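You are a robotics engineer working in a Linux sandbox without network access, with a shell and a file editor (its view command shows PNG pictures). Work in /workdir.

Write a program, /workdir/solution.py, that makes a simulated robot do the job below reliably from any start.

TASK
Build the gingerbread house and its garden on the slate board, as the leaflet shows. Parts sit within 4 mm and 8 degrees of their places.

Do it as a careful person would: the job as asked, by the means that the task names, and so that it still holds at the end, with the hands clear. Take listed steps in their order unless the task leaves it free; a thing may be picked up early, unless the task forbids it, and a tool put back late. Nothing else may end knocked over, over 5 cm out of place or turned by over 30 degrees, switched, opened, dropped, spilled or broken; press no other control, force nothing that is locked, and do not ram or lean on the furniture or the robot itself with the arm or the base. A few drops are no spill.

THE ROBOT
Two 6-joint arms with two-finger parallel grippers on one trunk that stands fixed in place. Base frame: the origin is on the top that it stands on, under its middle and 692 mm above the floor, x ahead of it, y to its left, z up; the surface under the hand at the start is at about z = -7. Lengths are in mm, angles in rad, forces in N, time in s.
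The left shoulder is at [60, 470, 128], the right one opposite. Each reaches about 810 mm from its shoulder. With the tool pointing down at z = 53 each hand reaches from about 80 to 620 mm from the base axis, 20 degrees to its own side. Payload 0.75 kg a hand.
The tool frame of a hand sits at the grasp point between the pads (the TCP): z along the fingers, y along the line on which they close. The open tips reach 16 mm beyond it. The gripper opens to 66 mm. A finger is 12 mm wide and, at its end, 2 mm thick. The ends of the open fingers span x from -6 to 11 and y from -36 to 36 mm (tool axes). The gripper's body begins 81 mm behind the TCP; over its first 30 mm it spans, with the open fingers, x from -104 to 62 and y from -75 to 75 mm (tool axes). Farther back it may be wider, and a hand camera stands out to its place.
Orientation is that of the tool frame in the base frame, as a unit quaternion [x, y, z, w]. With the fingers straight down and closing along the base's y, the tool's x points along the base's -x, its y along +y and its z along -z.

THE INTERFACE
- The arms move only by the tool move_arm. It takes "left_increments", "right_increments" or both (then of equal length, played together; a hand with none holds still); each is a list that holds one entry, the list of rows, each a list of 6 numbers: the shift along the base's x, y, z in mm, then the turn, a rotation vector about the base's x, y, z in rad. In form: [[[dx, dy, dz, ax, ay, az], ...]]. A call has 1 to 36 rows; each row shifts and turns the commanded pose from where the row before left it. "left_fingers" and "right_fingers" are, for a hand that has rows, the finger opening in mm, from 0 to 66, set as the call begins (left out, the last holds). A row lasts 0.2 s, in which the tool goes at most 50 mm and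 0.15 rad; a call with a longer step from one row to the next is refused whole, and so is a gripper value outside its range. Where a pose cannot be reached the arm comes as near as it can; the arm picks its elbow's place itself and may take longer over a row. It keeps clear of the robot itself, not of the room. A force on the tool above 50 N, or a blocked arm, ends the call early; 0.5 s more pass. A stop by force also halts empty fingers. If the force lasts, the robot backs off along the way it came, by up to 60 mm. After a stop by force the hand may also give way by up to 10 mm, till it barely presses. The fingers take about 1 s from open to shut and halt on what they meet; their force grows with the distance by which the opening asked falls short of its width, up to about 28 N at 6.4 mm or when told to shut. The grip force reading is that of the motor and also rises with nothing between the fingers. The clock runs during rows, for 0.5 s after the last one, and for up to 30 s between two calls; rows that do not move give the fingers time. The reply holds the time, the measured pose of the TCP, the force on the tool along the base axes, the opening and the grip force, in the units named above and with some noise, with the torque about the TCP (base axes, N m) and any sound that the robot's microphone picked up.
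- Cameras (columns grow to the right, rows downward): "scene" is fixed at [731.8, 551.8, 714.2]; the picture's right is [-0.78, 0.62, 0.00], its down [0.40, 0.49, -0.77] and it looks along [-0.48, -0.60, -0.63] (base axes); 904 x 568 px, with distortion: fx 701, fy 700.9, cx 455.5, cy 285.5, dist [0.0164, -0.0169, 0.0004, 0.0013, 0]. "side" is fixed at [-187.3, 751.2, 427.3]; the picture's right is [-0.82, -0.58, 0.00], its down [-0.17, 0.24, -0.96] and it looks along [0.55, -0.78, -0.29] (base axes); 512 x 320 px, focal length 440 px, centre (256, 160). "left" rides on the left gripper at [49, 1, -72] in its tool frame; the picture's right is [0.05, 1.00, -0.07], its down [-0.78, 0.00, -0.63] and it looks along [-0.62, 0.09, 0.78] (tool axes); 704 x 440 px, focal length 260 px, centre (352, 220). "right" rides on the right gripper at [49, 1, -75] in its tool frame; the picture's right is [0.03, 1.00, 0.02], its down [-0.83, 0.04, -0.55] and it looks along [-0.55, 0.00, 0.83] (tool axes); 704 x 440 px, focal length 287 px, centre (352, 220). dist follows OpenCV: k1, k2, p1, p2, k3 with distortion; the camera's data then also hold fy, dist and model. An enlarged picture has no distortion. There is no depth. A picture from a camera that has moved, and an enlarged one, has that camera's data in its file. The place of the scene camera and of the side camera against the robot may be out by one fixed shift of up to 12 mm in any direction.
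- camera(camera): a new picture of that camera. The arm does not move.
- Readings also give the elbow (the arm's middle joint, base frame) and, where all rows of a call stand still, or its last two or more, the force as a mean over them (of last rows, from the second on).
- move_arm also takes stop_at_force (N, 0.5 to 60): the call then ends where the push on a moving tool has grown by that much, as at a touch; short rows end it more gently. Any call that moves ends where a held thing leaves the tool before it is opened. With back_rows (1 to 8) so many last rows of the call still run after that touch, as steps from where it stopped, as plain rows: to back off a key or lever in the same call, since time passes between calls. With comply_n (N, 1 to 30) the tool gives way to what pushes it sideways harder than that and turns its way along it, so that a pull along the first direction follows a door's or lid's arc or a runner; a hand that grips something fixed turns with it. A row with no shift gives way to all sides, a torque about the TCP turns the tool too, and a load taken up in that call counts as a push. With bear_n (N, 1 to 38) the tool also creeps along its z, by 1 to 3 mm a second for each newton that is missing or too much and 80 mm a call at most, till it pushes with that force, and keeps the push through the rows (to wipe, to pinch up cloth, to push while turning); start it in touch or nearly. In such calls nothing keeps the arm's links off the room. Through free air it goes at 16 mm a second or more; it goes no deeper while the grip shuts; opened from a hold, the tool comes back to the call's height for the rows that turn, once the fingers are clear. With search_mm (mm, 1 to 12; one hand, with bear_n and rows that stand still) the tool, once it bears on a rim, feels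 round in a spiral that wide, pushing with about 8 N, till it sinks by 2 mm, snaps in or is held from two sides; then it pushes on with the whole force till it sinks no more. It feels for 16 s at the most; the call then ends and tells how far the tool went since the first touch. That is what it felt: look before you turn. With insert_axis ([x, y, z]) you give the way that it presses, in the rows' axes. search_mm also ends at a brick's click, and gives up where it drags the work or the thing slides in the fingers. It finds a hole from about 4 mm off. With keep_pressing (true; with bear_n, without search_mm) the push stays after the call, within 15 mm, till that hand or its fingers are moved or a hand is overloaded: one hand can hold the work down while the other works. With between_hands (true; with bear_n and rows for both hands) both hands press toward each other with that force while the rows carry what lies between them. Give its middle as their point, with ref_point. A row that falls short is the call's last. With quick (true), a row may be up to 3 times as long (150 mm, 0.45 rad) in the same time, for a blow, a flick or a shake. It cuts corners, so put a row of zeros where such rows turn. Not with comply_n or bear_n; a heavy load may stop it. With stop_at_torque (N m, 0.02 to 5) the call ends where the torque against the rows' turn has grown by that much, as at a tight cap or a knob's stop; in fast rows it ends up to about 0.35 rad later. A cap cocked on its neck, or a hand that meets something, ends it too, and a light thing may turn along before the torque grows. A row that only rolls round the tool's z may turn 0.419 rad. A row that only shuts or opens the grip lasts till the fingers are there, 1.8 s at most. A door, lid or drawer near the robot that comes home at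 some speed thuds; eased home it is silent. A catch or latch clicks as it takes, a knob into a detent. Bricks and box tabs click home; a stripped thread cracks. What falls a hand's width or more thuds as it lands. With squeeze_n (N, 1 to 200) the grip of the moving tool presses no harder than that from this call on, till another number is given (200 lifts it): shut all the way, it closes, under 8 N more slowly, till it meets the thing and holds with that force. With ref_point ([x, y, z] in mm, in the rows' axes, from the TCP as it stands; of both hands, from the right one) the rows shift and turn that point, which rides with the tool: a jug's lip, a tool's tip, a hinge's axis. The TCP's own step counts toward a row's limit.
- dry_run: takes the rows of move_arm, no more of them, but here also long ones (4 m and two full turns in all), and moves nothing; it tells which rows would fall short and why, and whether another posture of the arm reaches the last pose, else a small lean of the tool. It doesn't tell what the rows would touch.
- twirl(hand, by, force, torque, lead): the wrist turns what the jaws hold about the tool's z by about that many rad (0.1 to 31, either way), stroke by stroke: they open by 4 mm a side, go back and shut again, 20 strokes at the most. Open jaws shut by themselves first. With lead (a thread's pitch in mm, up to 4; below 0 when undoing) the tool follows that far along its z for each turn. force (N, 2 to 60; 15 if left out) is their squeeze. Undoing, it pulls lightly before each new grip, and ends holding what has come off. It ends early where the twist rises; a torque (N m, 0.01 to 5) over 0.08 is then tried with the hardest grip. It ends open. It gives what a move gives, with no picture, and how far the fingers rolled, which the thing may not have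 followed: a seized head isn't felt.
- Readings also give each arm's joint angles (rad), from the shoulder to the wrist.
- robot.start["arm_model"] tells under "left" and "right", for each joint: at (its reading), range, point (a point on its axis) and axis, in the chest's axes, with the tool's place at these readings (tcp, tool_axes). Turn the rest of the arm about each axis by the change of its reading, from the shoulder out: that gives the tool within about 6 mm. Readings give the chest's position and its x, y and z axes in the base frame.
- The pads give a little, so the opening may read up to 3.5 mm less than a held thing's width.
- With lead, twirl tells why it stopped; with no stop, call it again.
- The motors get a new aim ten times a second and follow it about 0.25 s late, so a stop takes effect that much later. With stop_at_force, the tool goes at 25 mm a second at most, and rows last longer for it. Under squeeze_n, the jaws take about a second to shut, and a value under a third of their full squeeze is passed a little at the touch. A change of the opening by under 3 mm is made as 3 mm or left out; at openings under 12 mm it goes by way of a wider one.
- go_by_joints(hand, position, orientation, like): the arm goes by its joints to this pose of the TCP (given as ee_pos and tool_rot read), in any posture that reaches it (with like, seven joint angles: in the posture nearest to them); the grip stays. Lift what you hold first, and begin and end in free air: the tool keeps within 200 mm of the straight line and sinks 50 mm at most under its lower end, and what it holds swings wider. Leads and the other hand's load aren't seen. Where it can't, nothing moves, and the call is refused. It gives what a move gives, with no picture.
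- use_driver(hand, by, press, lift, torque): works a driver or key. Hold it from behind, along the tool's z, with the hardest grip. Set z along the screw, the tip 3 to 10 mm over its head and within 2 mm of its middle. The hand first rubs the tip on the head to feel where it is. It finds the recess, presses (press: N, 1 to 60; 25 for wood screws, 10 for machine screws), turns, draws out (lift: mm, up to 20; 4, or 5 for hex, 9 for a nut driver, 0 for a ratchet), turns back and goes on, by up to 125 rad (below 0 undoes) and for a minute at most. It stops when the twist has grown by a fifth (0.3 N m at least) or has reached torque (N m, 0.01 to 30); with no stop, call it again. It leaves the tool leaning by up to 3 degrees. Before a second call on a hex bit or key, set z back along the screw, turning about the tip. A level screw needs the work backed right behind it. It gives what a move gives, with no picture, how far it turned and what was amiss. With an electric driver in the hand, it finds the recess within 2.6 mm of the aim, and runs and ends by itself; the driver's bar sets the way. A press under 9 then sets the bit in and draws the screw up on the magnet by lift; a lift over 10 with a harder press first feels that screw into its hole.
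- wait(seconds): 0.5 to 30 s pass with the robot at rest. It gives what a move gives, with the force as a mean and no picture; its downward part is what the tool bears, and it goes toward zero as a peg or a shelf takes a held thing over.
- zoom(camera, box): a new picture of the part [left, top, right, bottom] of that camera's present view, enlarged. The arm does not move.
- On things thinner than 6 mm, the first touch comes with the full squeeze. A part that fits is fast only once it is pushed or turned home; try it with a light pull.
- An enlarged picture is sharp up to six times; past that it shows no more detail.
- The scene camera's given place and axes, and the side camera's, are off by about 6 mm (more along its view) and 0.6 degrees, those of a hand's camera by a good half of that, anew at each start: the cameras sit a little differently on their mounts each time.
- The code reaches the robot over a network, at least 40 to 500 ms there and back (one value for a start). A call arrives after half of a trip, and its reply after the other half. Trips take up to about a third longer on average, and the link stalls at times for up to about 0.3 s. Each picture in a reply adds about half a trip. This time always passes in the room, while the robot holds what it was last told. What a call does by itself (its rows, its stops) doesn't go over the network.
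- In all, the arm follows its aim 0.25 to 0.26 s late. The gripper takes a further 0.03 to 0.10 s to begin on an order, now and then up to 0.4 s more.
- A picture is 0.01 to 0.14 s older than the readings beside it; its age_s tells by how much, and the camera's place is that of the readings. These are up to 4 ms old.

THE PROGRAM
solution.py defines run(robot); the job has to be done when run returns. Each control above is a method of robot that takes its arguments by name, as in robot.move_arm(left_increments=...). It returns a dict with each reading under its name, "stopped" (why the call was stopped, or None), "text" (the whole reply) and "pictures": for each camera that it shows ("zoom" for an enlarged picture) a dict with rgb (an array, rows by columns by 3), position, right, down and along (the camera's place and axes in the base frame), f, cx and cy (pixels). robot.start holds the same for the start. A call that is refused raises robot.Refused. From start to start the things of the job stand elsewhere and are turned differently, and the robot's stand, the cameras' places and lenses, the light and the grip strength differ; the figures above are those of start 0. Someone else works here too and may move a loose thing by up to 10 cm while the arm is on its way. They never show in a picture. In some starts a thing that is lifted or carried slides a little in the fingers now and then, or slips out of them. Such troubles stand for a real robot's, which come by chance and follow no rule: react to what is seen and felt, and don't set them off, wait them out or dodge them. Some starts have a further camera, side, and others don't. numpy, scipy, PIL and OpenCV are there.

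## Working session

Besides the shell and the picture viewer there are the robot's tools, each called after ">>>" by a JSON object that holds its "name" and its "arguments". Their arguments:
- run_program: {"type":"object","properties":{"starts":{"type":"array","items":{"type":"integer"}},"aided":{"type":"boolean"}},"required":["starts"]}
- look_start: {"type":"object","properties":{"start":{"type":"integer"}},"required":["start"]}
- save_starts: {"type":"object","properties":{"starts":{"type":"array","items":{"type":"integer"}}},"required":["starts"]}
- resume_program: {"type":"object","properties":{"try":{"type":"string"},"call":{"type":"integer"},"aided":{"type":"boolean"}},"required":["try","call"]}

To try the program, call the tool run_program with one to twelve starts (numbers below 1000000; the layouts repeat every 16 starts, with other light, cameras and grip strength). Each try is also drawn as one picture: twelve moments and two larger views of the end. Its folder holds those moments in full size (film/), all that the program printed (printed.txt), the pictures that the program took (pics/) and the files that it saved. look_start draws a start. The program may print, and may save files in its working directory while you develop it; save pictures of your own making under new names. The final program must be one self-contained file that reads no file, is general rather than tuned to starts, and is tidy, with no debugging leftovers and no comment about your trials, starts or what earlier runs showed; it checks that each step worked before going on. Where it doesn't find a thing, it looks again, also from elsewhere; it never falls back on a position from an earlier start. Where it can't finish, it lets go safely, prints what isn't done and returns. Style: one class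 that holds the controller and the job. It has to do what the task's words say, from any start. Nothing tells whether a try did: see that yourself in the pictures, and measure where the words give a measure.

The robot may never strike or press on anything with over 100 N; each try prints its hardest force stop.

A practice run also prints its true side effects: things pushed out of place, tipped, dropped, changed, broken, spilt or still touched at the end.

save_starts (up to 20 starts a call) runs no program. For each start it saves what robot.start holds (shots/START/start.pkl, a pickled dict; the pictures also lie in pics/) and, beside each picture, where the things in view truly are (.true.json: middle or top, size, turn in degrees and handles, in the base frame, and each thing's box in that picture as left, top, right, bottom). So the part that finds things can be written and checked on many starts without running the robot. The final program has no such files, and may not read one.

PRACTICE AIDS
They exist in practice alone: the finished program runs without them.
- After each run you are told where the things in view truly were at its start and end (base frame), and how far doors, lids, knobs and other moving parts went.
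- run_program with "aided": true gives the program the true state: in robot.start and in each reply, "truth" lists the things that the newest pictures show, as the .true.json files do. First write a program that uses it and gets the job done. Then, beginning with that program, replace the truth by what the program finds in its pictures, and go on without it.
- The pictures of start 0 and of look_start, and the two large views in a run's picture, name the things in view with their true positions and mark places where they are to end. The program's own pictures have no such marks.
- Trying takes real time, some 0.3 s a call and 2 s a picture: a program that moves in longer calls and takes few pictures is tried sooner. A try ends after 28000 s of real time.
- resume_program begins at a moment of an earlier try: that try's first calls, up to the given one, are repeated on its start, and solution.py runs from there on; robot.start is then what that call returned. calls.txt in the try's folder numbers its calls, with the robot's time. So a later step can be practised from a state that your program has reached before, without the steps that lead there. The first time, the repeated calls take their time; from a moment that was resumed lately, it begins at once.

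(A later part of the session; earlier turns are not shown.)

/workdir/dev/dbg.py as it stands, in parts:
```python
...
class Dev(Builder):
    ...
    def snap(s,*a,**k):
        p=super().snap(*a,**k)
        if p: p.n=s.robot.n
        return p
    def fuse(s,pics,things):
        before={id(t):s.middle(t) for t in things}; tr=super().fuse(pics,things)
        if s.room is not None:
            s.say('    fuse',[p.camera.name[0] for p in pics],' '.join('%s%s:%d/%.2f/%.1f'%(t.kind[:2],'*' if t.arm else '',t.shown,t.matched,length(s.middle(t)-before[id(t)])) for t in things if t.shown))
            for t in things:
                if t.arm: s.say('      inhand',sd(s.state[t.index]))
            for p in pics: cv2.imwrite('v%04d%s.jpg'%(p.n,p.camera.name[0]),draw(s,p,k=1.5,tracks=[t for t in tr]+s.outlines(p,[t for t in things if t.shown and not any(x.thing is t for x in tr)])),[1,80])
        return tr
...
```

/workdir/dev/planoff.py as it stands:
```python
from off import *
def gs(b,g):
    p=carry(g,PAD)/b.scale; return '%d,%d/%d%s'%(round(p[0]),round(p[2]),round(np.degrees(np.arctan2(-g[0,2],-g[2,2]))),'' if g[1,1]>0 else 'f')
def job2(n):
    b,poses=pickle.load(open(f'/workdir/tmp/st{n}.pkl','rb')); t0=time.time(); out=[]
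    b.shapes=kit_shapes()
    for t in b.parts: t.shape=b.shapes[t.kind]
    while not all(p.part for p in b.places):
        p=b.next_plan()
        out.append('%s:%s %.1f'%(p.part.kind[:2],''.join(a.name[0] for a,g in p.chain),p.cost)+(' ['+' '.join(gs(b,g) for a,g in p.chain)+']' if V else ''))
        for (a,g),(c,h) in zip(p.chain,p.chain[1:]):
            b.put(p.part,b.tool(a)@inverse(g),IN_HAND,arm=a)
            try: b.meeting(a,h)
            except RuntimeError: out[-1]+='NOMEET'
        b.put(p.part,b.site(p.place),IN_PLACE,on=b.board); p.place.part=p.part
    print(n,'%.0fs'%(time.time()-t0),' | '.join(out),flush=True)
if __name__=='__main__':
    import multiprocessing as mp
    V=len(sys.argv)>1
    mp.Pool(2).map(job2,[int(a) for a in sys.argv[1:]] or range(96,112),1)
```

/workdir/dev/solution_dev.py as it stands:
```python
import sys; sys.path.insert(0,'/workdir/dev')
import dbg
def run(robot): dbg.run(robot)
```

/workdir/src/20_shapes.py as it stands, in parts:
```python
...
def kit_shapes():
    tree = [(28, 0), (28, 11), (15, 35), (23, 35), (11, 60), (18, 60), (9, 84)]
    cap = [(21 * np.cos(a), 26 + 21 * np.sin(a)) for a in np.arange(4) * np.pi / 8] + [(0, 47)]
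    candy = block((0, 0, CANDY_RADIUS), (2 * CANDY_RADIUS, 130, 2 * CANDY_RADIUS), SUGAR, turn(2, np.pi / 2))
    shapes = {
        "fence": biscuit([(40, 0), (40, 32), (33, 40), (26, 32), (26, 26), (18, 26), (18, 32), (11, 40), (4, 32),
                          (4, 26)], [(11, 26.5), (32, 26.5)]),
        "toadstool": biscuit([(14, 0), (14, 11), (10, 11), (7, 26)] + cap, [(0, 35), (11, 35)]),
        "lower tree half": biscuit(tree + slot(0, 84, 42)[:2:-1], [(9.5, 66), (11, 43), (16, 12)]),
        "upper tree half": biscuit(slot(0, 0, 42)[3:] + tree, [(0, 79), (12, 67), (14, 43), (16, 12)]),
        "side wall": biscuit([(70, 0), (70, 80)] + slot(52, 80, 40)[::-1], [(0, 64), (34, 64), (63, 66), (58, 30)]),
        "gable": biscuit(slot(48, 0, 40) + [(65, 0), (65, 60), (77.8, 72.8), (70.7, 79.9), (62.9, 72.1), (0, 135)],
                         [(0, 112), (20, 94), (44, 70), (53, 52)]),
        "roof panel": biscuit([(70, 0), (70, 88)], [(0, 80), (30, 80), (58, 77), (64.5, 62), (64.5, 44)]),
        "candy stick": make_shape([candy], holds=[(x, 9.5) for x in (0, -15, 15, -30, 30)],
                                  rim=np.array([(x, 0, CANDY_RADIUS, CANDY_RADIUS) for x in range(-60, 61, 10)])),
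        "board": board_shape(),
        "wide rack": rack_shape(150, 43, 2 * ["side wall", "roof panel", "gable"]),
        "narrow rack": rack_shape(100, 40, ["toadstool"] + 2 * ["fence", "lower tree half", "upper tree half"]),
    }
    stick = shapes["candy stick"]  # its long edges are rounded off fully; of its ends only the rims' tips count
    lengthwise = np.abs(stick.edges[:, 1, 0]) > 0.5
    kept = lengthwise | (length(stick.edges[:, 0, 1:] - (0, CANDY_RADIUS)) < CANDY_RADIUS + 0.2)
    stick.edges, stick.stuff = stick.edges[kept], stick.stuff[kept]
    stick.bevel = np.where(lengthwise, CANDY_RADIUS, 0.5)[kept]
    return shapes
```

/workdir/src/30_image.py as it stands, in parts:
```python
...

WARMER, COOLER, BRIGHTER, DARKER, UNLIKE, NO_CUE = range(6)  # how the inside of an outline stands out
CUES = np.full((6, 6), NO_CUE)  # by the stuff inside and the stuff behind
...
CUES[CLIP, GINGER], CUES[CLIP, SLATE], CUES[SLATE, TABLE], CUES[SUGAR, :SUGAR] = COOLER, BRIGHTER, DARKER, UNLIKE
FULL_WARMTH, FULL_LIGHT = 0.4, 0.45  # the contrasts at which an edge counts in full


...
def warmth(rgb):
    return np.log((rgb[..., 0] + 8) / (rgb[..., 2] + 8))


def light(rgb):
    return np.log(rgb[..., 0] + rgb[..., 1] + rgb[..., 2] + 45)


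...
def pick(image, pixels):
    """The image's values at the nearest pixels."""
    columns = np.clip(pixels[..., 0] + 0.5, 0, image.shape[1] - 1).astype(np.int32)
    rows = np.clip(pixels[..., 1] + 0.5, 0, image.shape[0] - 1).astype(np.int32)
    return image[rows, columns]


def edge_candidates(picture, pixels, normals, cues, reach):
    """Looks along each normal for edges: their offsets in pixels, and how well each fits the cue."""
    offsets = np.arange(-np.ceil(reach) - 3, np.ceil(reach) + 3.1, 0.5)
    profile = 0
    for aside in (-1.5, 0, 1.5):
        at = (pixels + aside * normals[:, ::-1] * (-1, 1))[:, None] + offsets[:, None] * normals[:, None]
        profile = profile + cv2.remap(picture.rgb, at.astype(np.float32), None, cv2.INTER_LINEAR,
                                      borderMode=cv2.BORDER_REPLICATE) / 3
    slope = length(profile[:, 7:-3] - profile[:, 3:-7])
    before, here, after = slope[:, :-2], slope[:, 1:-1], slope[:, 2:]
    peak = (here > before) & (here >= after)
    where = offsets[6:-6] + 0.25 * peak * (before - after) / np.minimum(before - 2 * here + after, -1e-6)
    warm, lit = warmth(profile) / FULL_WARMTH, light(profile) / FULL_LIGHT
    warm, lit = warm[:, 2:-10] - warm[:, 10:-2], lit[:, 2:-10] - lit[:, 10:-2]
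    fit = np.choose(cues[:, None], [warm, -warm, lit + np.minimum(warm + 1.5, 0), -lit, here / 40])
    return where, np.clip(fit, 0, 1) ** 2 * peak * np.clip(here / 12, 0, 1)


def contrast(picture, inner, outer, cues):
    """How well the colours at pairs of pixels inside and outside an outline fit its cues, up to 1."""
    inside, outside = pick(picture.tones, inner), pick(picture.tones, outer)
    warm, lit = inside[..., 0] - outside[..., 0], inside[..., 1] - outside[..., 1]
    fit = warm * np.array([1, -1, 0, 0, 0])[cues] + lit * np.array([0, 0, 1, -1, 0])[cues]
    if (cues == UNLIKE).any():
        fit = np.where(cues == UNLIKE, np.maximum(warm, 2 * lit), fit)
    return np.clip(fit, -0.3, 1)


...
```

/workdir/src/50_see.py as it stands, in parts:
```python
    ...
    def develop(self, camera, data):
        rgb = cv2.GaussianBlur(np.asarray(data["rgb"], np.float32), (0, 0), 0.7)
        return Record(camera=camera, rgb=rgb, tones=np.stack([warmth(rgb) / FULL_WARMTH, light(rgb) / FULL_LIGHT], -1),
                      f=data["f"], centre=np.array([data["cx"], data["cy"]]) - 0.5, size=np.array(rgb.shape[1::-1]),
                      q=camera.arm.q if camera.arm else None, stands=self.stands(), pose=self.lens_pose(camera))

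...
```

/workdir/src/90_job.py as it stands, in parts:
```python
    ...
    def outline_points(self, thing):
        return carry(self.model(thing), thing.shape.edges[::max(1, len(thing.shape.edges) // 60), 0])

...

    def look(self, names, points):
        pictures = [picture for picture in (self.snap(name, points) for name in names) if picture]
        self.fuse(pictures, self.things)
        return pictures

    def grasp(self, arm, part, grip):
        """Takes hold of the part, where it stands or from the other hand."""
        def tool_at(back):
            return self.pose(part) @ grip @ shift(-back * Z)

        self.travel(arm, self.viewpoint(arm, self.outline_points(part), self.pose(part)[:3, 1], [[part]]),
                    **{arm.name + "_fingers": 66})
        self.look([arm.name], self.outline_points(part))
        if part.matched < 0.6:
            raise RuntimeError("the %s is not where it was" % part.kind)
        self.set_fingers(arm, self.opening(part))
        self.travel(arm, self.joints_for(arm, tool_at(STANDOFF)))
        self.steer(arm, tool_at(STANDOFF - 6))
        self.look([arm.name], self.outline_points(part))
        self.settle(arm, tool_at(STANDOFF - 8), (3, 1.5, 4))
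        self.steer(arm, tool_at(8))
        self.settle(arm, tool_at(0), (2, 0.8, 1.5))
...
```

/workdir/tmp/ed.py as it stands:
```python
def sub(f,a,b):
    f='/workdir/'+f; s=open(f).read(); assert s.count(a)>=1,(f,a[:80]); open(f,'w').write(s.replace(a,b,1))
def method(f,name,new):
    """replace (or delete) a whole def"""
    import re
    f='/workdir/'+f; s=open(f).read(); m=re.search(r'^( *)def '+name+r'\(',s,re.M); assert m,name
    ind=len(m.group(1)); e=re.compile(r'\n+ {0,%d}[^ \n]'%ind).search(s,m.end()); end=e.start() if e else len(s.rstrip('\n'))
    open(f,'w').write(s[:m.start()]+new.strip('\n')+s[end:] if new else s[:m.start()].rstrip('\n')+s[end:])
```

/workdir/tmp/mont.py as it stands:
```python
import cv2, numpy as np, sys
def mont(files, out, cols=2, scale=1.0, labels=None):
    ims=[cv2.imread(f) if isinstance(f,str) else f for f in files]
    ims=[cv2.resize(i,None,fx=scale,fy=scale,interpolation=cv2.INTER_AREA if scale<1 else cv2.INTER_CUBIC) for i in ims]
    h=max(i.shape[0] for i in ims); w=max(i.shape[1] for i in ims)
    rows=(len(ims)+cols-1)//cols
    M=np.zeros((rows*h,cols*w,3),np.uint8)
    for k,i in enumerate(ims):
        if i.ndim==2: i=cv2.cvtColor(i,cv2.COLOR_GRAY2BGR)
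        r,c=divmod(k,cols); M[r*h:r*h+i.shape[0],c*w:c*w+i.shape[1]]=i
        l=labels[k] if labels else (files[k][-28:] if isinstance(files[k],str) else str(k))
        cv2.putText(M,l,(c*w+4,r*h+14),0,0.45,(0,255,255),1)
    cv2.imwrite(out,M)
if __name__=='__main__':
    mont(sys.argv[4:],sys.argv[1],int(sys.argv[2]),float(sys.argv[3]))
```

>>> {"name": "run_program", "arguments": {"starts": [111,101]}}

```text
start 111: the program ran to its end; ended at 95 s after 69 calls; force stops 0; side effects: none; picture: runs/011_start111/film.png
truly, at the start (base frame, mm): slate board middle [318.0, 66.0, 0.0], turned -6.0 degrees; gingerbread side wall middle [403.0, 369.0, 46.0], turned 106.0 degrees; gingerbread side wall middle [445.0, 381.0, 46.0], turned 106.0 degrees; gingerbread gable middle [488.0, 393.0, 74.0], turned 106.0 degrees; gingerbread gable middle [530.0, 405.0, 74.0], turned 106.0 degrees; gingerbread lower tree half middle [379.0, -215.0, 48.0], turned -84.0 degrees; gingerbread lower tree half middle [339.0, -220.0, 48.0], turned -84.0 degrees; gingerbread upper tree half middle [298.0, -224.0, 48.0], turned -84.0 degrees; gingerbread upper tree half middle [257.0, -229.0, 48.0], turned -84.0 degrees; gingerbread fence middle [135.0, -243.0, 25.0], turned 96.0 degrees; gingerbread fence middle [176.0, -238.0, 25.0], turned 96.0 degrees; gingerbread toadstool middle [217.0, -233.0, 29.0], turned 97.0 degrees; gingerbread roof panel middle [318.0, 345.0, 50.0], turned 106.0 degrees; gingerbread roof panel middle [361.0, 357.0, 50.0], turned 106.0 degrees; candy stick middle [250.0, -454.0, -3.0], turned 31.0 degrees; narrow biscuit rack middle [257.0, -229.0, 5.0], turned -84.0 degrees
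truly, at the end (base frame, mm): slate board middle [318.0, 66.0, 0.0], turned -6.0 degrees; gingerbread side wall middle [403.0, 369.0, 46.0], turned 106.0 degrees; gingerbread side wall middle [445.0, 381.0, 46.0], turned 106.0 degrees; gingerbread gable middle [488.0, 393.0, 74.0], turned 106.0 degrees; gingerbread gable middle [530.0, 405.0, 74.0], turned 106.0 degrees; gingerbread lower tree half middle [379.0, -215.0, 48.0], turned -84.0 degrees; gingerbread lower tree half middle [339.0, -220.0, 48.0], turned -84.0 degrees; gingerbread upper tree half middle [298.0, -224.0, 48.0], turned -84.0 degrees; gingerbread upper tree half middle [257.0, -229.0, 48.0], turned -84.0 degrees; gingerbread fence middle [135.0, -243.0, 25.0], turned 96.0 degrees; gingerbread fence middle [176.0, -238.0, 25.0], turned 96.0 degrees; gingerbread toadstool middle [269.0, 8.0, 25.0], turned 175.0 degrees; gingerbread roof panel middle [318.0, 345.0, 50.0], turned 106.0 degrees; gingerbread roof panel middle [361.0, 357.0, 50.0], turned 106.0 degrees; candy stick middle [250.0, -454.0, -3.0], turned 31.0 degrees; narrow biscuit rack middle [257.0, -229.0, 5.0], turned -84.0 degrees
~~~~~~~~~^^^
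  File "/workdir/dev/sol.py", line 1573, in carry_out
    self.grasp(arm, plan.part, grip)
    ~~~~~~~~~~^^^^^^^^^^^^^^^^^^^^^^
  File "/workdir/dev/sol.py", line 1491, in grasp
    raise RuntimeError("the %s is not where it was" % part.kind)
RuntimeError: the fence is not where it was

real 81 cpu 15 calls 69 placed 1

start 101: the program ran to its end; ended at 113 s after 77 calls; force stops 0; side effects: none; picture: runs/011_start101/film.png
truly, at the start (base frame, mm): slate board middle [301.0, -78.0, 4.0], turned -73.0 degrees; gingerbread side wall middle [129.0, 252.0, 48.0], turned 80.0 degrees; gingerbread side wall middle [170.0, 245.0, 48.0], turned 80.0 degrees; gingerbread gable middle [294.0, 223.0, 74.0], turned 80.0 degrees; gingerbread gable middle [335.0, 216.0, 74.0], turned 80.0 degrees; gingerbread lower tree half middle [350.0, -330.0, 50.0], turned 95.0 degrees; gingerbread lower tree half middle [466.0, -319.0, 50.0], turned -85.0 degrees; gingerbread upper tree half middle [428.0, -323.0, 50.0], turned 95.0 degrees; gingerbread upper tree half middle [389.0, -326.0, 50.0], turned -85.0 degrees; gingerbread fence middle [234.0, -340.0, 28.0], turned 95.0 degrees; gingerbread fence middle [273.0, -337.0, 28.0], turned 95.0 degrees; gingerbread toadstool middle [311.0, -316.0, 32.0], turned 95.0 degrees; gingerbread roof panel middle [211.0, 238.0, 52.0], turned 80.0 degrees; gingerbread roof panel middle [252.0, 231.0, 52.0], turned 80.0 degrees; candy stick middle [127.0, -272.0, 1.0], turned -8.0 degrees; rooibos box middle [539.0, -30.0, 50.0], turned 121.0 degrees
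truly, at the end (base frame, mm): slate board middle [301.0, -78.0, 4.0], turned -73.0 degrees; gingerbread side wall middle [129.0, 252.0, 48.0], turned 80.0 degrees; gingerbread side wall middle [170.0, 245.0, 48.0], turned 80.0 degrees; gingerbread gable middle [294.0, 223.0, 74.0], turned 80.0 degrees; gingerbread gable middle [335.0, 216.0, 74.0], turned 80.0 degrees; gingerbread lower tree half middle [351.0, -330.0, 50.0], turned 95.0 degrees; gingerbread lower tree half middle [467.0, -319.0, 50.0], turned -85.0 degrees; gingerbread upper tree half middle [429.0, -323.0, 50.0], turned 95.0 degrees; gingerbread upper tree half middle [390.0, -326.0, 50.0], turned -85.0 degrees; gingerbread fence middle [235.0, -340.0, 28.0], turned 95.0 degrees; gingerbread fence middle [274.0, -337.0, 28.0], turned 95.0 degrees; gingerbread toadstool middle [231.0, -56.0, 28.0], turned -74.0 degrees; gingerbread roof panel middle [211.0, 238.0, 52.0], turned 80.0 degrees; gingerbread roof panel middle [252.0, 231.0, 52.0], turned 80.0 degrees; candy stick middle [127.0, -272.0, 1.0], turned -8.0 degrees; narrow biscuit rack middle [351.0, -330.0, 9.0], turned -85.0 degrees
~~~~~~~~~^^^
  File "/workdir/dev/sol.py", line 1573, in carry_out
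    self.grasp(arm, plan.part, grip)
    ~~~~~~~~~~^^^^^^^^^^^^^^^^^^^^^^
  File "/workdir/dev/sol.py", line 1491, in grasp
    raise RuntimeError("the %s is not where it was" % part.kind)
RuntimeError: the fence is not where it was

real 91 cpu 16 calls 77 placed 1
```

```bash
cd /workdir/runs/011_start111 && sed -n '15,200p' log.txt | cut -c1-190 | head -75; ls *.jpg | tr '\n' ' '
```

```text
  22    22    4 read_rack wide rack 416 ['ga', 'ga', 'si', 'si', 'ro', 'ro']
  22    22    5 read_rack narrow rack 55 ['lo', 'lo', 'up', 'up', 'to', 'fe', 'fe']
  23    31    8   travel left 6 gap 65.9 q [-0.79 -0.59  2.39  0.64  0.93  2.69]
  24    31    8     fuse ['l'] wi:86/0.93/0.3 bo:52/0.94/0.3
  25    34    8   travel left 7 gap 65.9 q [-1.35 -0.03  2.38  1.13  1.36  1.93]
  26    34    8     fuse ['l'] wi:110/0.71/0.5
  26    34    9 read_rack wide rack 369 ['ga', 'ga', 'si', 'si', 'ro', 'ro']
  26    34    9     fuse ['l'] wi:86/0.95/0.2 ga:116/0.64/0.4 ga:183/0.85/0.5 si:199/0.84/0.4 si:196/0.98/0.3 ro:208/0.76/0.3 ro:114/0.76/0.4
  26    34    9     fuse ['l'] wi:111/0.70/0.4 ga:98/0.73/0.4 ga:130/0.93/0.4 si:135/0.95/0.4 si:110/0.95/0.3 ro:153/0.96/0.2 ro:193/0.94/0.4
  27    37    9   travel right 9 gap 65.9 q [ 0.46 -0.03  1.82  0.34  1.39 -2.78]
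  28    37    9     fuse ['r'] na:213/0.77/0.2 bo:181/0.97/0.1
  29    40    9   travel right 9 gap 65.9 q [ 0.3   0.11  1.77  0.39  1.55 -2.02]
  30    40    9     fuse ['r'] na:241/0.72/0.1 bo:139/0.95/0.1
  30    40   10 read_rack narrow rack 33 ['lo', 'lo', 'up', 'up', 'to', 'fe', 'fe']
  31    45   10   travel right 20 gap 65.9 q [ 1.5  -0.27  1.96 -0.24  1.51  1.55]
  32    45   10     fuse ['r'] na:279/0.99/0.3 bo:90/0.96/0.2
  32    45   11 read_rack narrow rack 53 ['lo', 'lo', 'up', 'up', 'to', 'fe', 'fe']
  33    48   11   travel right 5 gap 65.9 q [ 1.76 -0.35  2.34 -0.55  1.28  2.01]
  34    48   11     fuse ['r'] na:213/0.98/0.2 bo:115/0.95/0.2
  34    48   12 read_rack narrow rack 68 ['lo', 'lo', 'up', 'up', 'to', 'fe', 'fe']
  34    48   12     fuse ['r'] na:213/0.78/0.1 lo:67/0.85/0.3 up:119/0.87/0.1 up:111/0.90/0.2 to:51/0.71/0.3 fe:141/0.64/0.5 fe:144/0.65/0.4
  34    48   12     fuse ['r'] na:244/0.73/0.2 lo:109/0.66/3.5 lo:64/0.86/0.2 up:108/0.85/0.2 up:104/0.86/0.2 to:67/0.60/0.3 fe:110/0.62/0.2 fe:60/0.68/0.2
  34    48   12     fuse ['r'] na:279/0.98/0.0 lo:118/0.81/3.7 lo:54/0.70/0.1 up:60/0.88/0.1 up:117/0.86/0.1 to:81/0.79/0.3 fe:157/0.79/0.1 fe:136/0.67/0.2
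  34    48   12     fuse ['r'] na:214/0.98/0.0 lo:81/0.99/0.1 lo:49/0.88/0.1 up:60/0.72/0.1 up:97/0.81/0.1 to:83/0.76/0.0 fe:150/0.81/0.1 fe:99/0.77/0.1
  34    48   12 PLAN toadstool 0.8 [('right', '0,35/0')] [  0.   0.   0.   0.   0. 180.]
  35    52   13   travel right 5 gap 65.9 q [ 1.55 -0.08  2.2  -0.42  1.28  1.73]
  36    52   13     fuse ['r'] na:127/0.90/0.2 up:10/0.80/0.2 up:55/0.75/0.2 to:82/0.63/0.2 fe:137/0.85/0.2
  37    55   13   set_fingers right 1 gap 17.6
  38    58   13   travel right 15 gap 17.6 q [ 0.99 -0.12  2.18  0.02  1.08 -0.69]
  39    60   13     grasp r [-3.5  0.2 -6.5] left [ 0.4  1.2  0.2  0.2  0.2 -0.7] F [5.7 8.1 0.3]
  40    60   13     fuse ['r'] na:16/0.75/0.3 up:6/0.50/0.3 up:55/0.64/0.3 to:67/0.36/0.3 fe:67/0.60/0.3
  41    62   13     grasp r [  0.5   1.4 -27.3] left [ 0.4  0.1 -0.7 -0.  -0.2  0.3] F [ 0.5 -0.1  4.5]
  42    62   13     settle r [ 0.5  0.1 -8.7] left [ 0.3  1.1 -0.1 -0.1  0.1 -0.5] F [0.8 1.2 5.2]
  43    64   13   set_fingers right 1 gap 6.2
  44    65   13     grasp r [0. 0. 6.] left [ 0.4 -0.5 -1.7 -0.1 -0.1  0.1] F [ 0.3  1.4 -8. ]
  45    67   13     grasp r [ 0.4 -0.5 28.3] left [-0.8 -1.5  0.9 -0.  -0.1  0.2] F [ 1.2  1.1 -7.3]
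  46    70   13   travel right 13 gap 6.2 q [ 1.17  0.65  1.13  0.01  1.37 -1.88]
  47    71   13     set_down r [ 4.8 -2.3 -2.6] left [-1.7  1.2  6.9  0.5 -0.1 -0. ] F [ 6.7 17.7 -0.3]
  48    77   13   travel left 26 gap 65.9 q [-0.65 -0.13  2.37 -1.22  0.72  1.23]
  51    77   13     fuse ['l', 'r', 's'] bo:354/0.93/0.7 na:117/0.54/0.7 ca:106/0.51/1.2 up:38/0.97/0.6 fe:31/0.52/0.9 to*:157/0.82/3.8
  51    77   13       inhand [-0.3 -0.5 -4.2 -0.1  1.  -0.8]
  52    78   13     lower r [-1.9  1.6 -1.6] left [ 0.1 -1.3 -2.2 -0.5  0.  -0.1] F [-5.1 -9.3 -2.5]
  53    79   13     lower r [ 0.1 -1.3 -2.2] left [-1.2  1.2 -4.   0.3  0.4  0.3] F [ -6.1 -13.9  -1.9]
  55    79   13     fuse ['l', 'r'] bo:205/0.77/0.3 na:114/0.39/0.4 ca:108/0.53/0.3 up:43/0.63/0.3 fe:17/0.18/0.6 to*:136/0.75/0.7
  55    79   13       inhand [-0.4 -0.5 -4.  -0.1  1.1 -0.7]
  56    81   14     set_down r [-1.8  1.8 -5.2] left [ 0.6 -0.1  0.1 -0.4  0.1  0.1] F [1.8 3.  3.4]
  57    82   14     lower r [ 0.6 -0.1 -3.5] left [ 0.8 -2.  -1.  -0.3 -0.2 -0.4] F [ -6.8 -14.5  -2.1]
  58    82   14     lower r [ 0.8 -2.  -3.5] left [ 0.4 -0.4  0.2 -0.1 -0.1 -0.1] F [1.6 7.  5.2]
  59    83   14     lower r [ 0.4 -0.4 -2.7] left [-0.6 -0.  -1.2 -0.2 -0.1  0.2] F [0.3 3.9 4. ]
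  60    84   14     lower r [-0.6 -0.  -1.2] left [-0.7  0.2 -0.2  0.1  0.4  0.3] F [1.4 3.7 4.5]
  61    85   14     lower r [-0.7  0.2 -3. ] left [ 0.1  0.4 -0.4 -0.   0.2 -0.3] F [0.9 3.  6. ]
  63    85   14     fuse ['l', 'r'] bo:160/0.81/0.2 na:70/0.47/0.3 ca:78/0.42/0.2 up:38/0.66/0.3 to*:110/0.63/0.6
  63    85   14       inhand [-0.6 -0.5 -4.5 -0.1  0.9 -0.8]
  64    88   14   set_fingers right 1 gap 14.2
  65    88   14     withdraw r [ 0.1 -0.   8. ] left [ 1.  -0.6  0.4  0.3 -0.5 -0. ] F [-0.4  0.7 -3. ]
  66    90   14     withdraw r [ 1.4 -0.7 34.4] left [-0.8 -0.5  8.1  0.8 -0.2 -0.1] F [-0.8 -0.2 -6. ]
  67    90   14     fuse ['l'] bo:116/0.90/0.6 na:102/0.47/0.3 ca:111/0.45/0.2 up:45/0.60/0.3 to:90/0.76/0.8
  67    90   14 DONE toadstool [-0.6 -0.   0.3 -0.5  0.2  0.2] scale 1.0208
  67    90   14 PLAN fence 0.9 [('right', '11,26/0')] [  0.   0.   0.   0.   0. 180.]
  68    94   14   travel right 12 gap 65.6 q [ 0.97  0.47  1.37  0.    2.06 -1.01]
  69    94   14     fuse ['r'] na:150/0.86/0.3 up:78/0.64/0.3 fe:147/0.57/0.7 fe:145/0.73/0.8
  69    94   14 Traceback (most recent call last):
  File "/workdir/dev/dbg.py", line 56, in run
    try: b.build()
         ~~~~~~~^^
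  File "/workdir/dev/sol.py", line 1585, in build
    self.carry_out(self.next_plan())
    ~~~~~~~~~~~~~~^^^^^^^^^^^^^^^^^^
  File "/workdir/dev/dbg.py", line 52, in carry_out
    super().carry_out(p)
    ~~~~~~~~~~~~~~~~~^^^
  File "/workdir/dev/sol.py", line 1573, in carry_out
    self.grasp(arm, plan.part, grip)
    ~~~~~~~~~~^^^^^^^^^^^^^^^^^^^^^^
  File "/workdir/dev/sol.py", line 1491, in grasp
v0024l.jpg v0026l.jpg v0028r.jpg v0030r.jpg v0032r.jpg v0034r.jpg v0036r.jpg v0040r.jpg v0049l.jpg v0050r.jpg v0051s.jpg v0054l.jpg v0055r.jpg v0062l.jpg v0063r.jpg v0067l.jpg v0069r.jpg 
```

```bash
cd /workdir/runs/011_start111 && python3 ../../tmp/mont.py /workdir/tmp/a.png 2 0.95 v0036r.jpg v0040r.jpg v0054l.jpg v0055r.jpg v0067l.jpg v0069r.jpg
```

```text
(no output)
```

View /workdir/tmp/a.png

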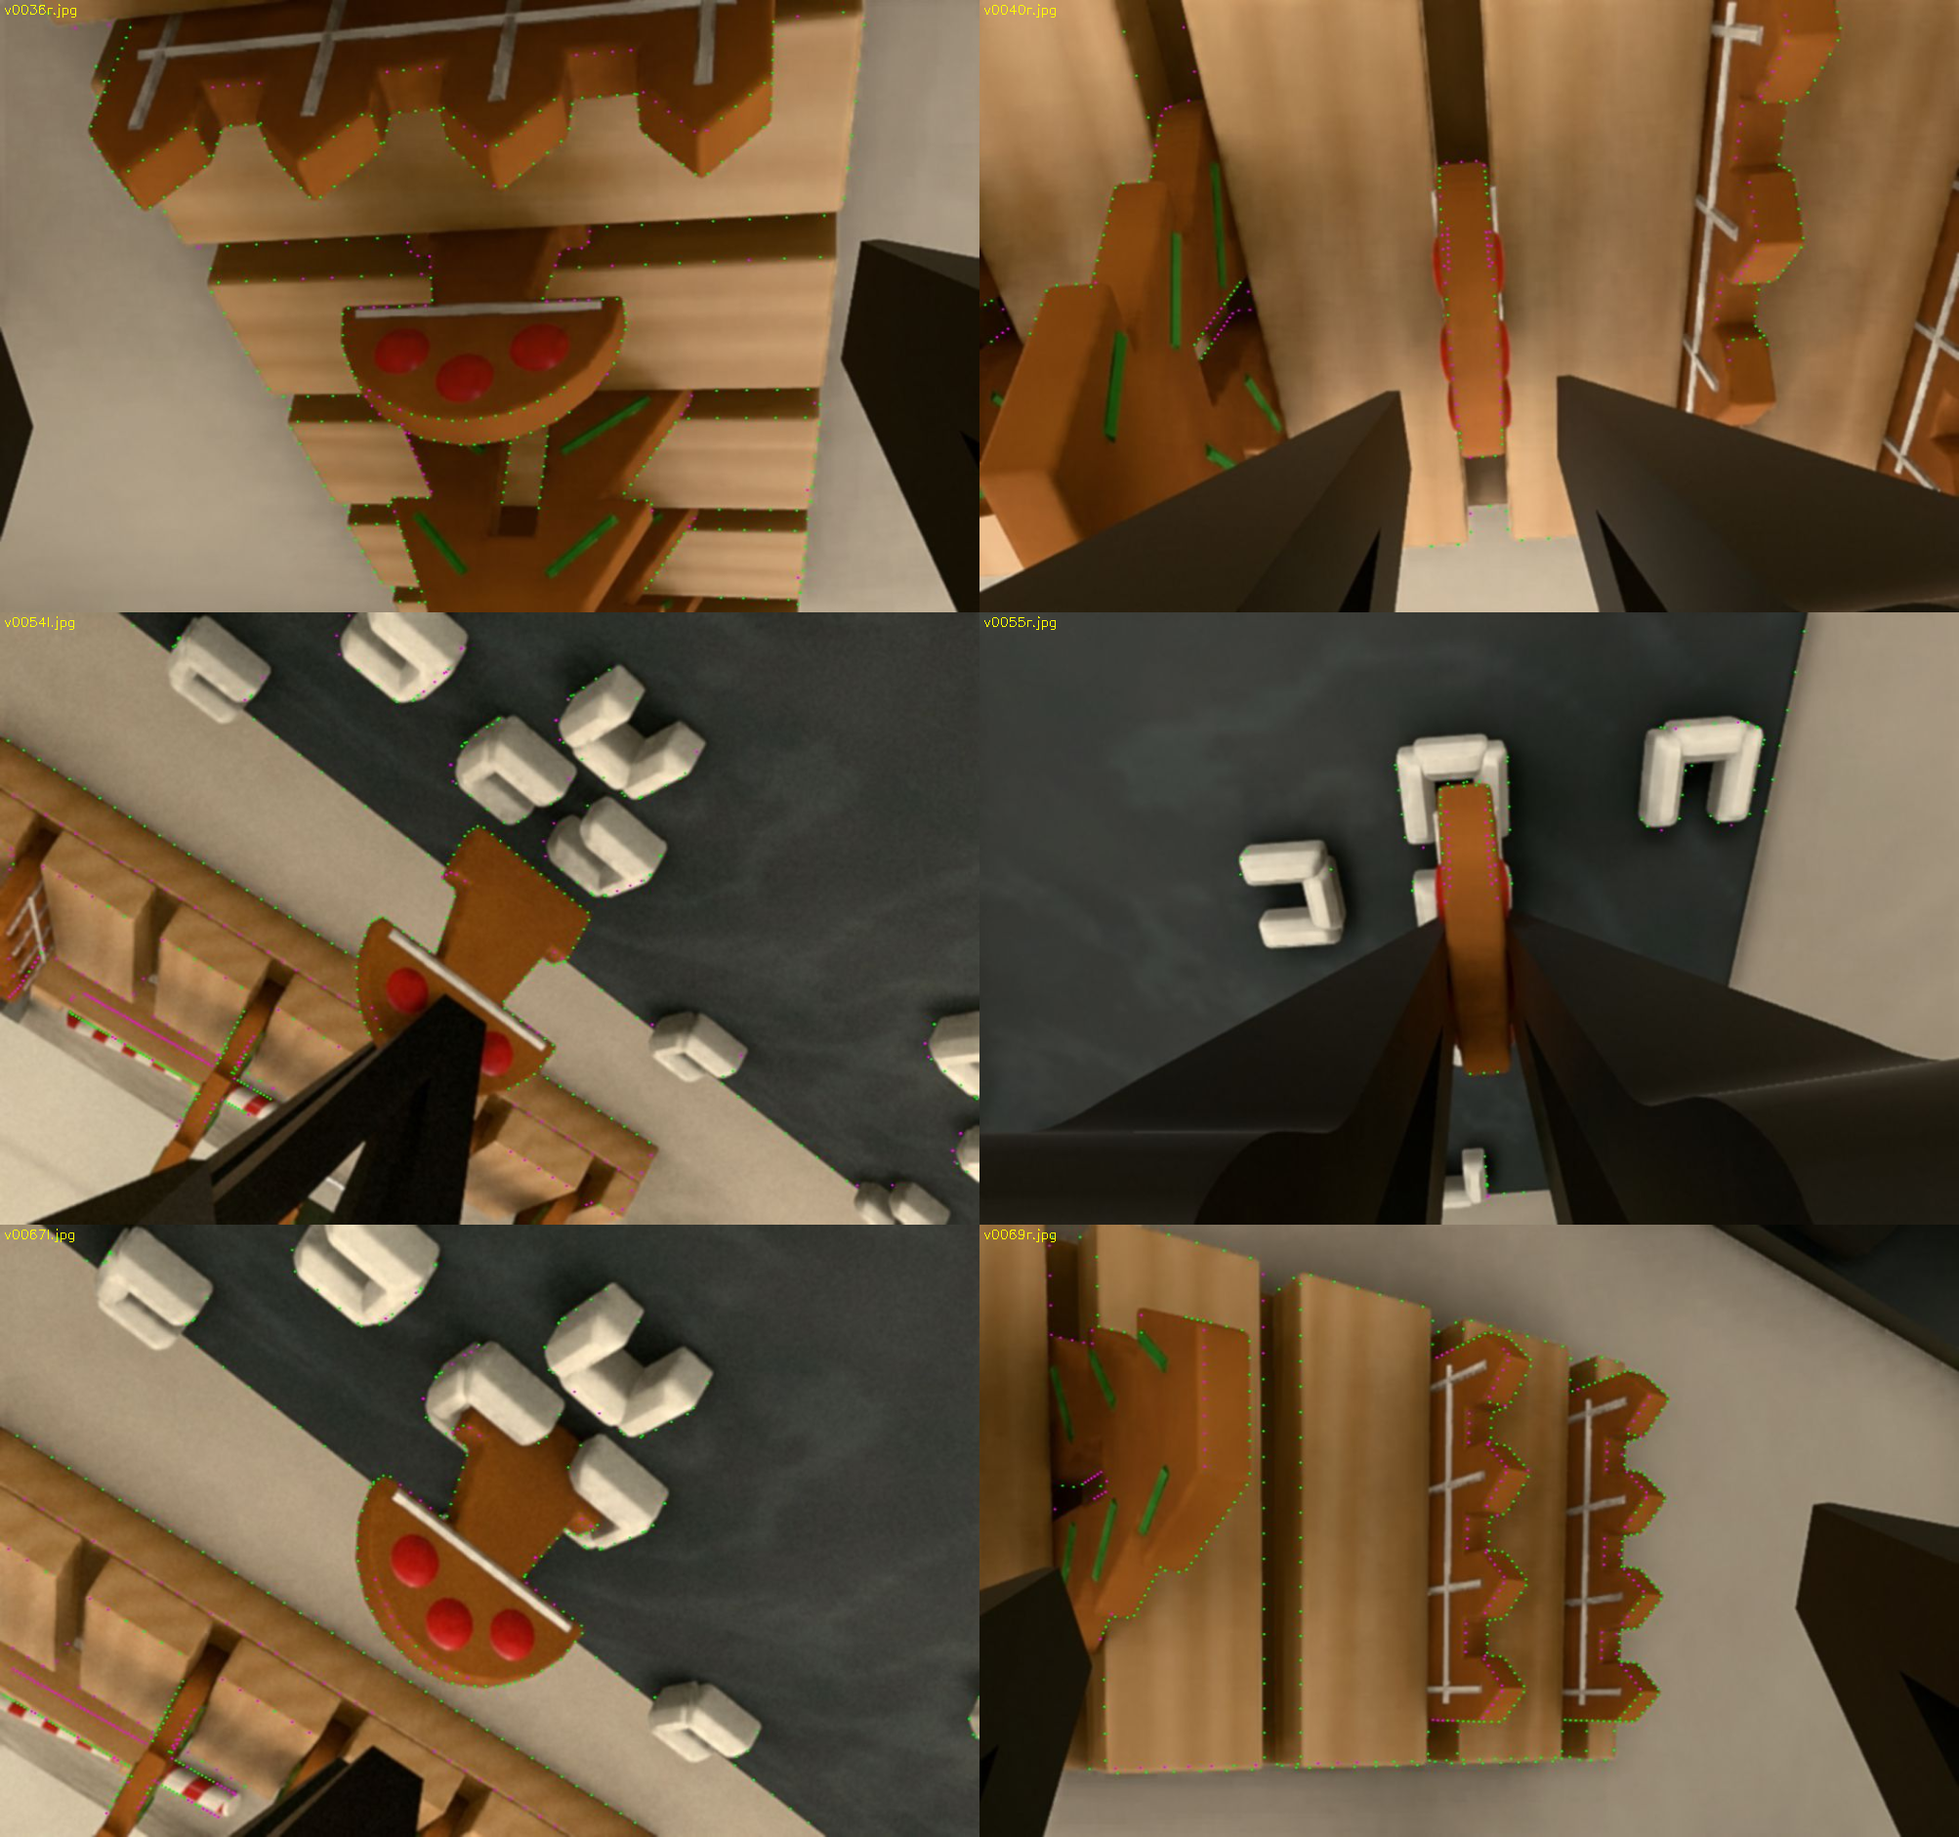

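```bash
cd /workdir && PYTHONPATH=tmp python3 - <<'E'
from ed import *
sub('src/30_image.py','WARMER, COOLER, BRIGHTER, DARKER, UNLIKE, NO_CUE = range(6)','WARMER, COOLER, BRIGHTER, DARKER, UNLIKE, LIT, NO_CUE = range(7)')
sub('src/30_image.py','-lit, here / 40])','-lit, sugar, 2 * lit])')
sub('src/30_image.py','''    warm, lit = warmth(profile) / FULL_WARMTH, light(profile) / FULL_LIGHT
    warm, lit = warm[:, 2:-10] - warm[:, 10:-2], lit[:, 2:-10] - lit[:, 10:-2]
''','''    shades = tones(profile)
    warm, lit, red = np.moveaxis(shades[:, 2:-10] - shades[:, 10:-2], -1, 0)
    sugar = np.maximum(red, lit)
''')
method('src/30_image.py','warmth','''
def tones(rgb):
    """The warmth, lightness and redness of colours, each in units of a clear contrast."""
    red, green, blue = np.moveaxis(np.log(rgb + 8), -1, 0)
    lightness = np.log(rgb[..., 0] + rgb[..., 1] + rgb[..., 2] + 45)
    return np.stack([(red - blue) / 0.4, lightness / 0.45, (red + blue - 2 * green) / 0.4], -1)
''')
method('src/30_image.py','light','')
sub('src/30_image.py','FULL_WARMTH, FULL_LIGHT = 0.4, 0.45  # the contrasts at which an edge counts in full\n','')
method('src/30_image.py','contrast','''
def contrast(picture, inner, outer, cues):
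    """How well the colours at pairs of pixels inside and outside an outline fit its cues, up to 1."""
    warm, lit, red = np.moveaxis(pick(picture.tones, inner) - pick(picture.tones, outer), -1, 0)
    fit = warm * np.array([1, -1, 0, 0, 0, 0])[cues] + lit * np.array([0, 0, 1, -1, 0, 1.3])[cues]
    if (cues == UNLIKE).any():
        fit = np.where(cues == UNLIKE, np.maximum(red, lit), fit)
    return np.clip(fit, -0.3, 1)
''')
sub('src/50_see.py','tones=np.stack([warmth(rgb) / FULL_WARMTH, light(rgb) / FULL_LIGHT], -1),\n                      f=data["f"], centre','tones=tones(rgb), f=data["f"],\n                      centre')
sub('src/90_job.py','part.matched < 0.6','part.matched < 0.45')
sub('src/20_shapes.py','(14, 11), (10, 11), (7, 26)','(14, 13), (10, 13), (7, 26)')
method('src/90_job.py','look','''
    def look(self, names, points):
        pictures = [picture for picture in (self.snap(name, points) for name in names) if picture]
        self.fuse(pictures, [thing for thing in self.things if cdist(self.outline_points(thing), points).min() < 70])
        return pictures
''')
E
./build.sh
```

```text
(no output)
```

>>> {"name": "run_program", "arguments": {"starts": [111,101]}}

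```text
start 111: the program ran to its end; ended at 80 s after 55 calls; force stops 0; side effects: ginger toadstool is still touched; picture: runs/012_start111/film.png
truly, at the start (base frame, mm): slate board middle [318.0, 66.0, 0.0], turned -6.0 degrees; gingerbread side wall middle [403.0, 369.0, 46.0], turned 106.0 degrees; gingerbread side wall middle [445.0, 381.0, 46.0], turned 106.0 degrees; gingerbread gable middle [488.0, 393.0, 74.0], turned 106.0 degrees; gingerbread gable middle [530.0, 405.0, 74.0], turned 106.0 degrees; gingerbread lower tree half middle [379.0, -215.0, 48.0], turned -84.0 degrees; gingerbread lower tree half middle [339.0, -220.0, 48.0], turned -84.0 degrees; gingerbread upper tree half middle [298.0, -224.0, 48.0], turned -84.0 degrees; gingerbread upper tree half middle [257.0, -229.0, 48.0], turned -84.0 degrees; gingerbread fence middle [135.0, -243.0, 25.0], turned 96.0 degrees; gingerbread fence middle [176.0, -238.0, 25.0], turned 96.0 degrees; gingerbread toadstool middle [217.0, -233.0, 29.0], turned 97.0 degrees; gingerbread roof panel middle [318.0, 345.0, 50.0], turned 106.0 degrees; gingerbread roof panel middle [361.0, 357.0, 50.0], turned 106.0 degrees; candy stick middle [250.0, -454.0, -3.0], turned 31.0 degrees; narrow biscuit rack middle [257.0, -229.0, 5.0], turned -84.0 degrees
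truly, at the end (base frame, mm): slate board middle [318.0, 66.0, 0.0], turned -6.0 degrees; gingerbread side wall middle [403.0, 369.0, 46.0], turned 106.0 degrees; gingerbread side wall middle [445.0, 381.0, 46.0], turned 106.0 degrees; gingerbread gable middle [488.0, 393.0, 74.0], turned 106.0 degrees; gingerbread gable middle [530.0, 405.0, 74.0], turned 106.0 degrees; gingerbread lower tree half middle [379.0, -215.0, 48.0], turned -84.0 degrees; gingerbread lower tree half middle [339.0, -220.0, 48.0], turned -84.0 degrees; gingerbread upper tree half middle [298.0, -224.0, 48.0], turned -84.0 degrees; gingerbread upper tree half middle [257.0, -229.0, 48.0], turned -84.0 degrees; gingerbread fence middle [135.0, -243.0, 25.0], turned 96.0 degrees; gingerbread fence middle [176.0, -238.0, 25.0], turned 96.0 degrees; gingerbread toadstool middle [268.0, 8.0, 35.0], turned 174.0 degrees; gingerbread roof panel middle [318.0, 345.0, 50.0], turned 106.0 degrees; gingerbread roof panel middle [361.0, 357.0, 50.0], turned 106.0 degrees; candy stick middle [250.0, -454.0, -3.0], turned 31.0 degrees; narrow biscuit rack middle [257.0, -229.0, 5.0], turned -84.0 degrees
ev/sol.py", line 1572, in carry_out
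    self.set_down(plan.part.arm, plan.place, plan.end)
    ~~~~~~~~~~~~~^^^^^^^^^^^^^^^^^^^^^^^^^^^^^^^^^^^^^
  File "/workdir/dev/sol.py", line 1556, in set_down
    raise RuntimeError("the %s did not go in" % part.kind)
RuntimeError: the toadstool did not go in

real 65 cpu 12 calls 55 placed 0

start 101: the program ran to its end; ended at 60 s after 38 calls; force stops 0; side effects: none; picture: runs/012_start101/film.png
truly, at the start (base frame, mm): slate board middle [301.0, -78.0, 4.0], turned -73.0 degrees; gingerbread side wall middle [129.0, 252.0, 48.0], turned 80.0 degrees; gingerbread side wall middle [170.0, 245.0, 48.0], turned 80.0 degrees; gingerbread gable middle [294.0, 223.0, 74.0], turned 80.0 degrees; gingerbread gable middle [335.0, 216.0, 74.0], turned 80.0 degrees; gingerbread lower tree half middle [350.0, -330.0, 50.0], turned 95.0 degrees; gingerbread lower tree half middle [466.0, -319.0, 50.0], turned -85.0 degrees; gingerbread upper tree half middle [428.0, -323.0, 50.0], turned 95.0 degrees; gingerbread upper tree half middle [389.0, -326.0, 50.0], turned -85.0 degrees; gingerbread fence middle [234.0, -340.0, 28.0], turned 95.0 degrees; gingerbread fence middle [273.0, -337.0, 28.0], turned 95.0 degrees; gingerbread toadstool middle [311.0, -316.0, 32.0], turned 95.0 degrees; gingerbread roof panel middle [211.0, 238.0, 52.0], turned 80.0 degrees; gingerbread roof panel middle [252.0, 231.0, 52.0], turned 80.0 degrees; candy stick middle [127.0, -272.0, 1.0], turned -8.0 degrees; rooibos box middle [539.0, -30.0, 50.0], turned 121.0 degrees
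truly, at the end (base frame, mm): slate board middle [301.0, -78.0, 4.0], turned -73.0 degrees; gingerbread side wall middle [129.0, 252.0, 48.0], turned 80.0 degrees; gingerbread side wall middle [170.0, 245.0, 48.0], turned 80.0 degrees; gingerbread gable middle [294.0, 223.0, 74.0], turned 80.0 degrees; gingerbread gable middle [335.0, 216.0, 74.0], turned 80.0 degrees; gingerbread lower tree half middle [350.0, -330.0, 50.0], turned 95.0 degrees; gingerbread lower tree half middle [466.0, -319.0, 50.0], turned -85.0 degrees; gingerbread upper tree half middle [428.0, -323.0, 50.0], turned 95.0 degrees; gingerbread upper tree half middle [389.0, -326.0, 50.0], turned -85.0 degrees; gingerbread fence middle [234.0, -340.0, 28.0], turned 95.0 degrees; gingerbread fence middle [273.0, -337.0, 28.0], turned 95.0 degrees; gingerbread toadstool middle [311.0, -316.0, 32.0], turned 95.0 degrees; gingerbread roof panel middle [211.0, 238.0, 52.0], turned 80.0 degrees; gingerbread roof panel middle [252.0, 231.0, 52.0], turned 80.0 degrees; candy stick middle [127.0, -272.0, 1.0], turned -8.0 degrees; narrow biscuit rack middle [350.0, -330.0, 9.0], turned -85.0 degrees
~~~~~^^^
  File "/workdir/dev/sol.py", line 1571, in carry_out
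    self.grasp(arm, plan.part, grip)
    ~~~~~~~~~~^^^^^^^^^^^^^^^^^^^^^^
  File "/workdir/dev/sol.py", line 1489, in grasp
    raise RuntimeError("the %s is not where it was" % part.kind)
RuntimeError: the toadstool is not where it was

real 50 cpu 14 calls 38 placed 0
```

```bash
cd /workdir/runs && grep -A30 PLAN 012_start111/log.txt | cut -c1-170 | grep -v '^  *File\|^    [a-z~]' | tail -18;  grep -B9 -A3 PLAN 012_start101/log.txt | cut -c1-190; python3 ../tmp/mont.py /workdir/tmp/a.png 2 0.6 012_start101/v0038r.jpg $(ls 012_start111/v*l.jpg | tail -1)
```

```text
  39    60   12     grasp r [ -0.2  -0.4 -27.7] left [ 0.2  0.4 -0.9 -0.1 -0.  -0.4] F [-0.5  0.7  4.8]
  40    61   12     settle r [ 0.3  0.4 -8.9] left [ 0.2  0.2 -0.2  0.2 -0.2 -0.3] F [0.4 1.2 5.1]
  41    62   12   set_fingers right 1 gap 6.2
  42    64   12     grasp r [0. 0. 6.] left [-0.7 -0.2 -0.5  0.3  0.1  0.1] F [ 0.9  0.5 -7.6]
  43    65   12     grasp r [-0.7 -0.2 29.5] left [ 1.8 -2.2  0.8 -0.4 -0.1 -0.1] F [-0.3  0.7 -7.1]
  44    68   12   travel right 13 gap 6.2 q [ 1.17  0.64  1.13  0.01  1.37 -1.89]
  45    69   12     set_down r [-1.4  0.1 -2.4] left [ 0.9 -0.9  6.   0.5 -0.2 -0.1] F [ 7.  16.5 -0.5]
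  46    75   12   travel left 23 gap 65.9 q [-0.5  -0.24  2.48 -1.28  0.77  2.4 ]
  49    75   12     fuse ['l', 'r', 's'] bo:380/0.96/0.6 to*:160/0.74/0.9
  49    75   12       inhand [ 0.1 -0.1 -0.7 -0.1  0.1 -0.4]
  50    76   12     lower r [ 0.7 -0.1 -2. ] left [ 0.5  0.4  1.   0.2 -0.   0.4] F [ 7.2 17.8 -0.5]
  51    77   12     lower r [ 0.5  0.4 -3. ] left [ 0.5 -0.2  0.6 -0.4 -0.3 -0.2] F [2.3 5.9 1.2]
  53    77   12     fuse ['l', 'r'] bo:201/0.80/0.1 to*:125/0.70/1.4
  53    77   12       inhand [ 0.  -0.1 -0.4 -0.1  0.1 -0.3]
  54    79   12     lower r [-0.8  0.2 -3.5] left [-0.9  0.3 -2.2 -0.1  0.4 -0.2] F [3.4 6.6 2.4]
  55    79   12     lower r [-0.9  0.3 -3.5] left [ 1.8 -0.5 -2.3 -0.3 -0.   0.2] F [ 0.8 -1.1  2.2]
  55    79   12 Traceback (most recent call last):
         ~~~~~~~^^
  34    51   11 read_rack narrow rack 49 ['lo', 'up', 'up', 'lo', 'to', 'fe', 'fe']
  35    55   11   travel right 8 gap 66.1 q [ 0.54  0.48  1.08 -0.25  2.08 -1.56]
  36    55   11     fuse ['r'] na:244/0.72/0.1 bo:16/1.00/0.1
  36    55   13 read_rack narrow rack 56 ['lo', 'up', 'up', 'lo', 'to', 'fe', 'fe']
  36    55   13     fuse ['r'] na:218/0.59/0.0 lo:100/0.77/0.5 up:79/0.63/0.4 up:105/0.57/0.4 lo:116/0.68/0.6 to:84/0.54/0.8 fe:141/0.57/0.3 fe:45/0.44/0.5
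  36    55   13     fuse ['r'] na:282/0.67/0.0 lo:85/0.56/0.3 up:50/0.82/0.2 up:54/0.87/0.1 lo:78/0.85/0.4 to:89/0.64/0.1 fe:153/0.67/0.2 fe:124/0.54/0.1
  36    55   13     fuse ['r'] na:266/0.57/0.1 lo:98/0.72/0.1 up:56/0.86/0.1 up:103/0.79/0.1 lo:104/0.88/0.2 to:54/0.48/0.3 fe:131/0.56/0.1 fe:102/0.63/0.1
  36    55   13     fuse ['r'] na:174/0.70/0.0 lo:70/0.79/0.0 up:78/0.79/0.1 up:104/0.76/0.0 lo:100/0.86/0.0 to:56/0.73/0.1 fe:137/0.49/0.0 fe:93/0.62/0.1
  36    55   13     fuse ['r'] na:244/0.73/0.1 lo:129/0.24/0.1 up:70/0.66/0.1 up:91/0.33/0.1 lo:105/0.60/0.0 to:78/0.59/0.1 fe:148/0.56/0.1 fe:138/0.76/0.1
  36    55   13 PLAN toadstool 0.4 [('right', '11,35/20')] [0. 0. 0. 0. 0. 0.]
  37    60   14   travel right 9 gap 66.1 q [ 0.82  0.48  1.51 -0.36  1.86 -2.17]
  38    60   14     fuse ['r'] na:107/0.59/0.1 lo:48/0.73/0.1 to:80/0.40/0.1 fe:128/0.71/0.1
  38    60   14 Traceback (most recent call last):
```

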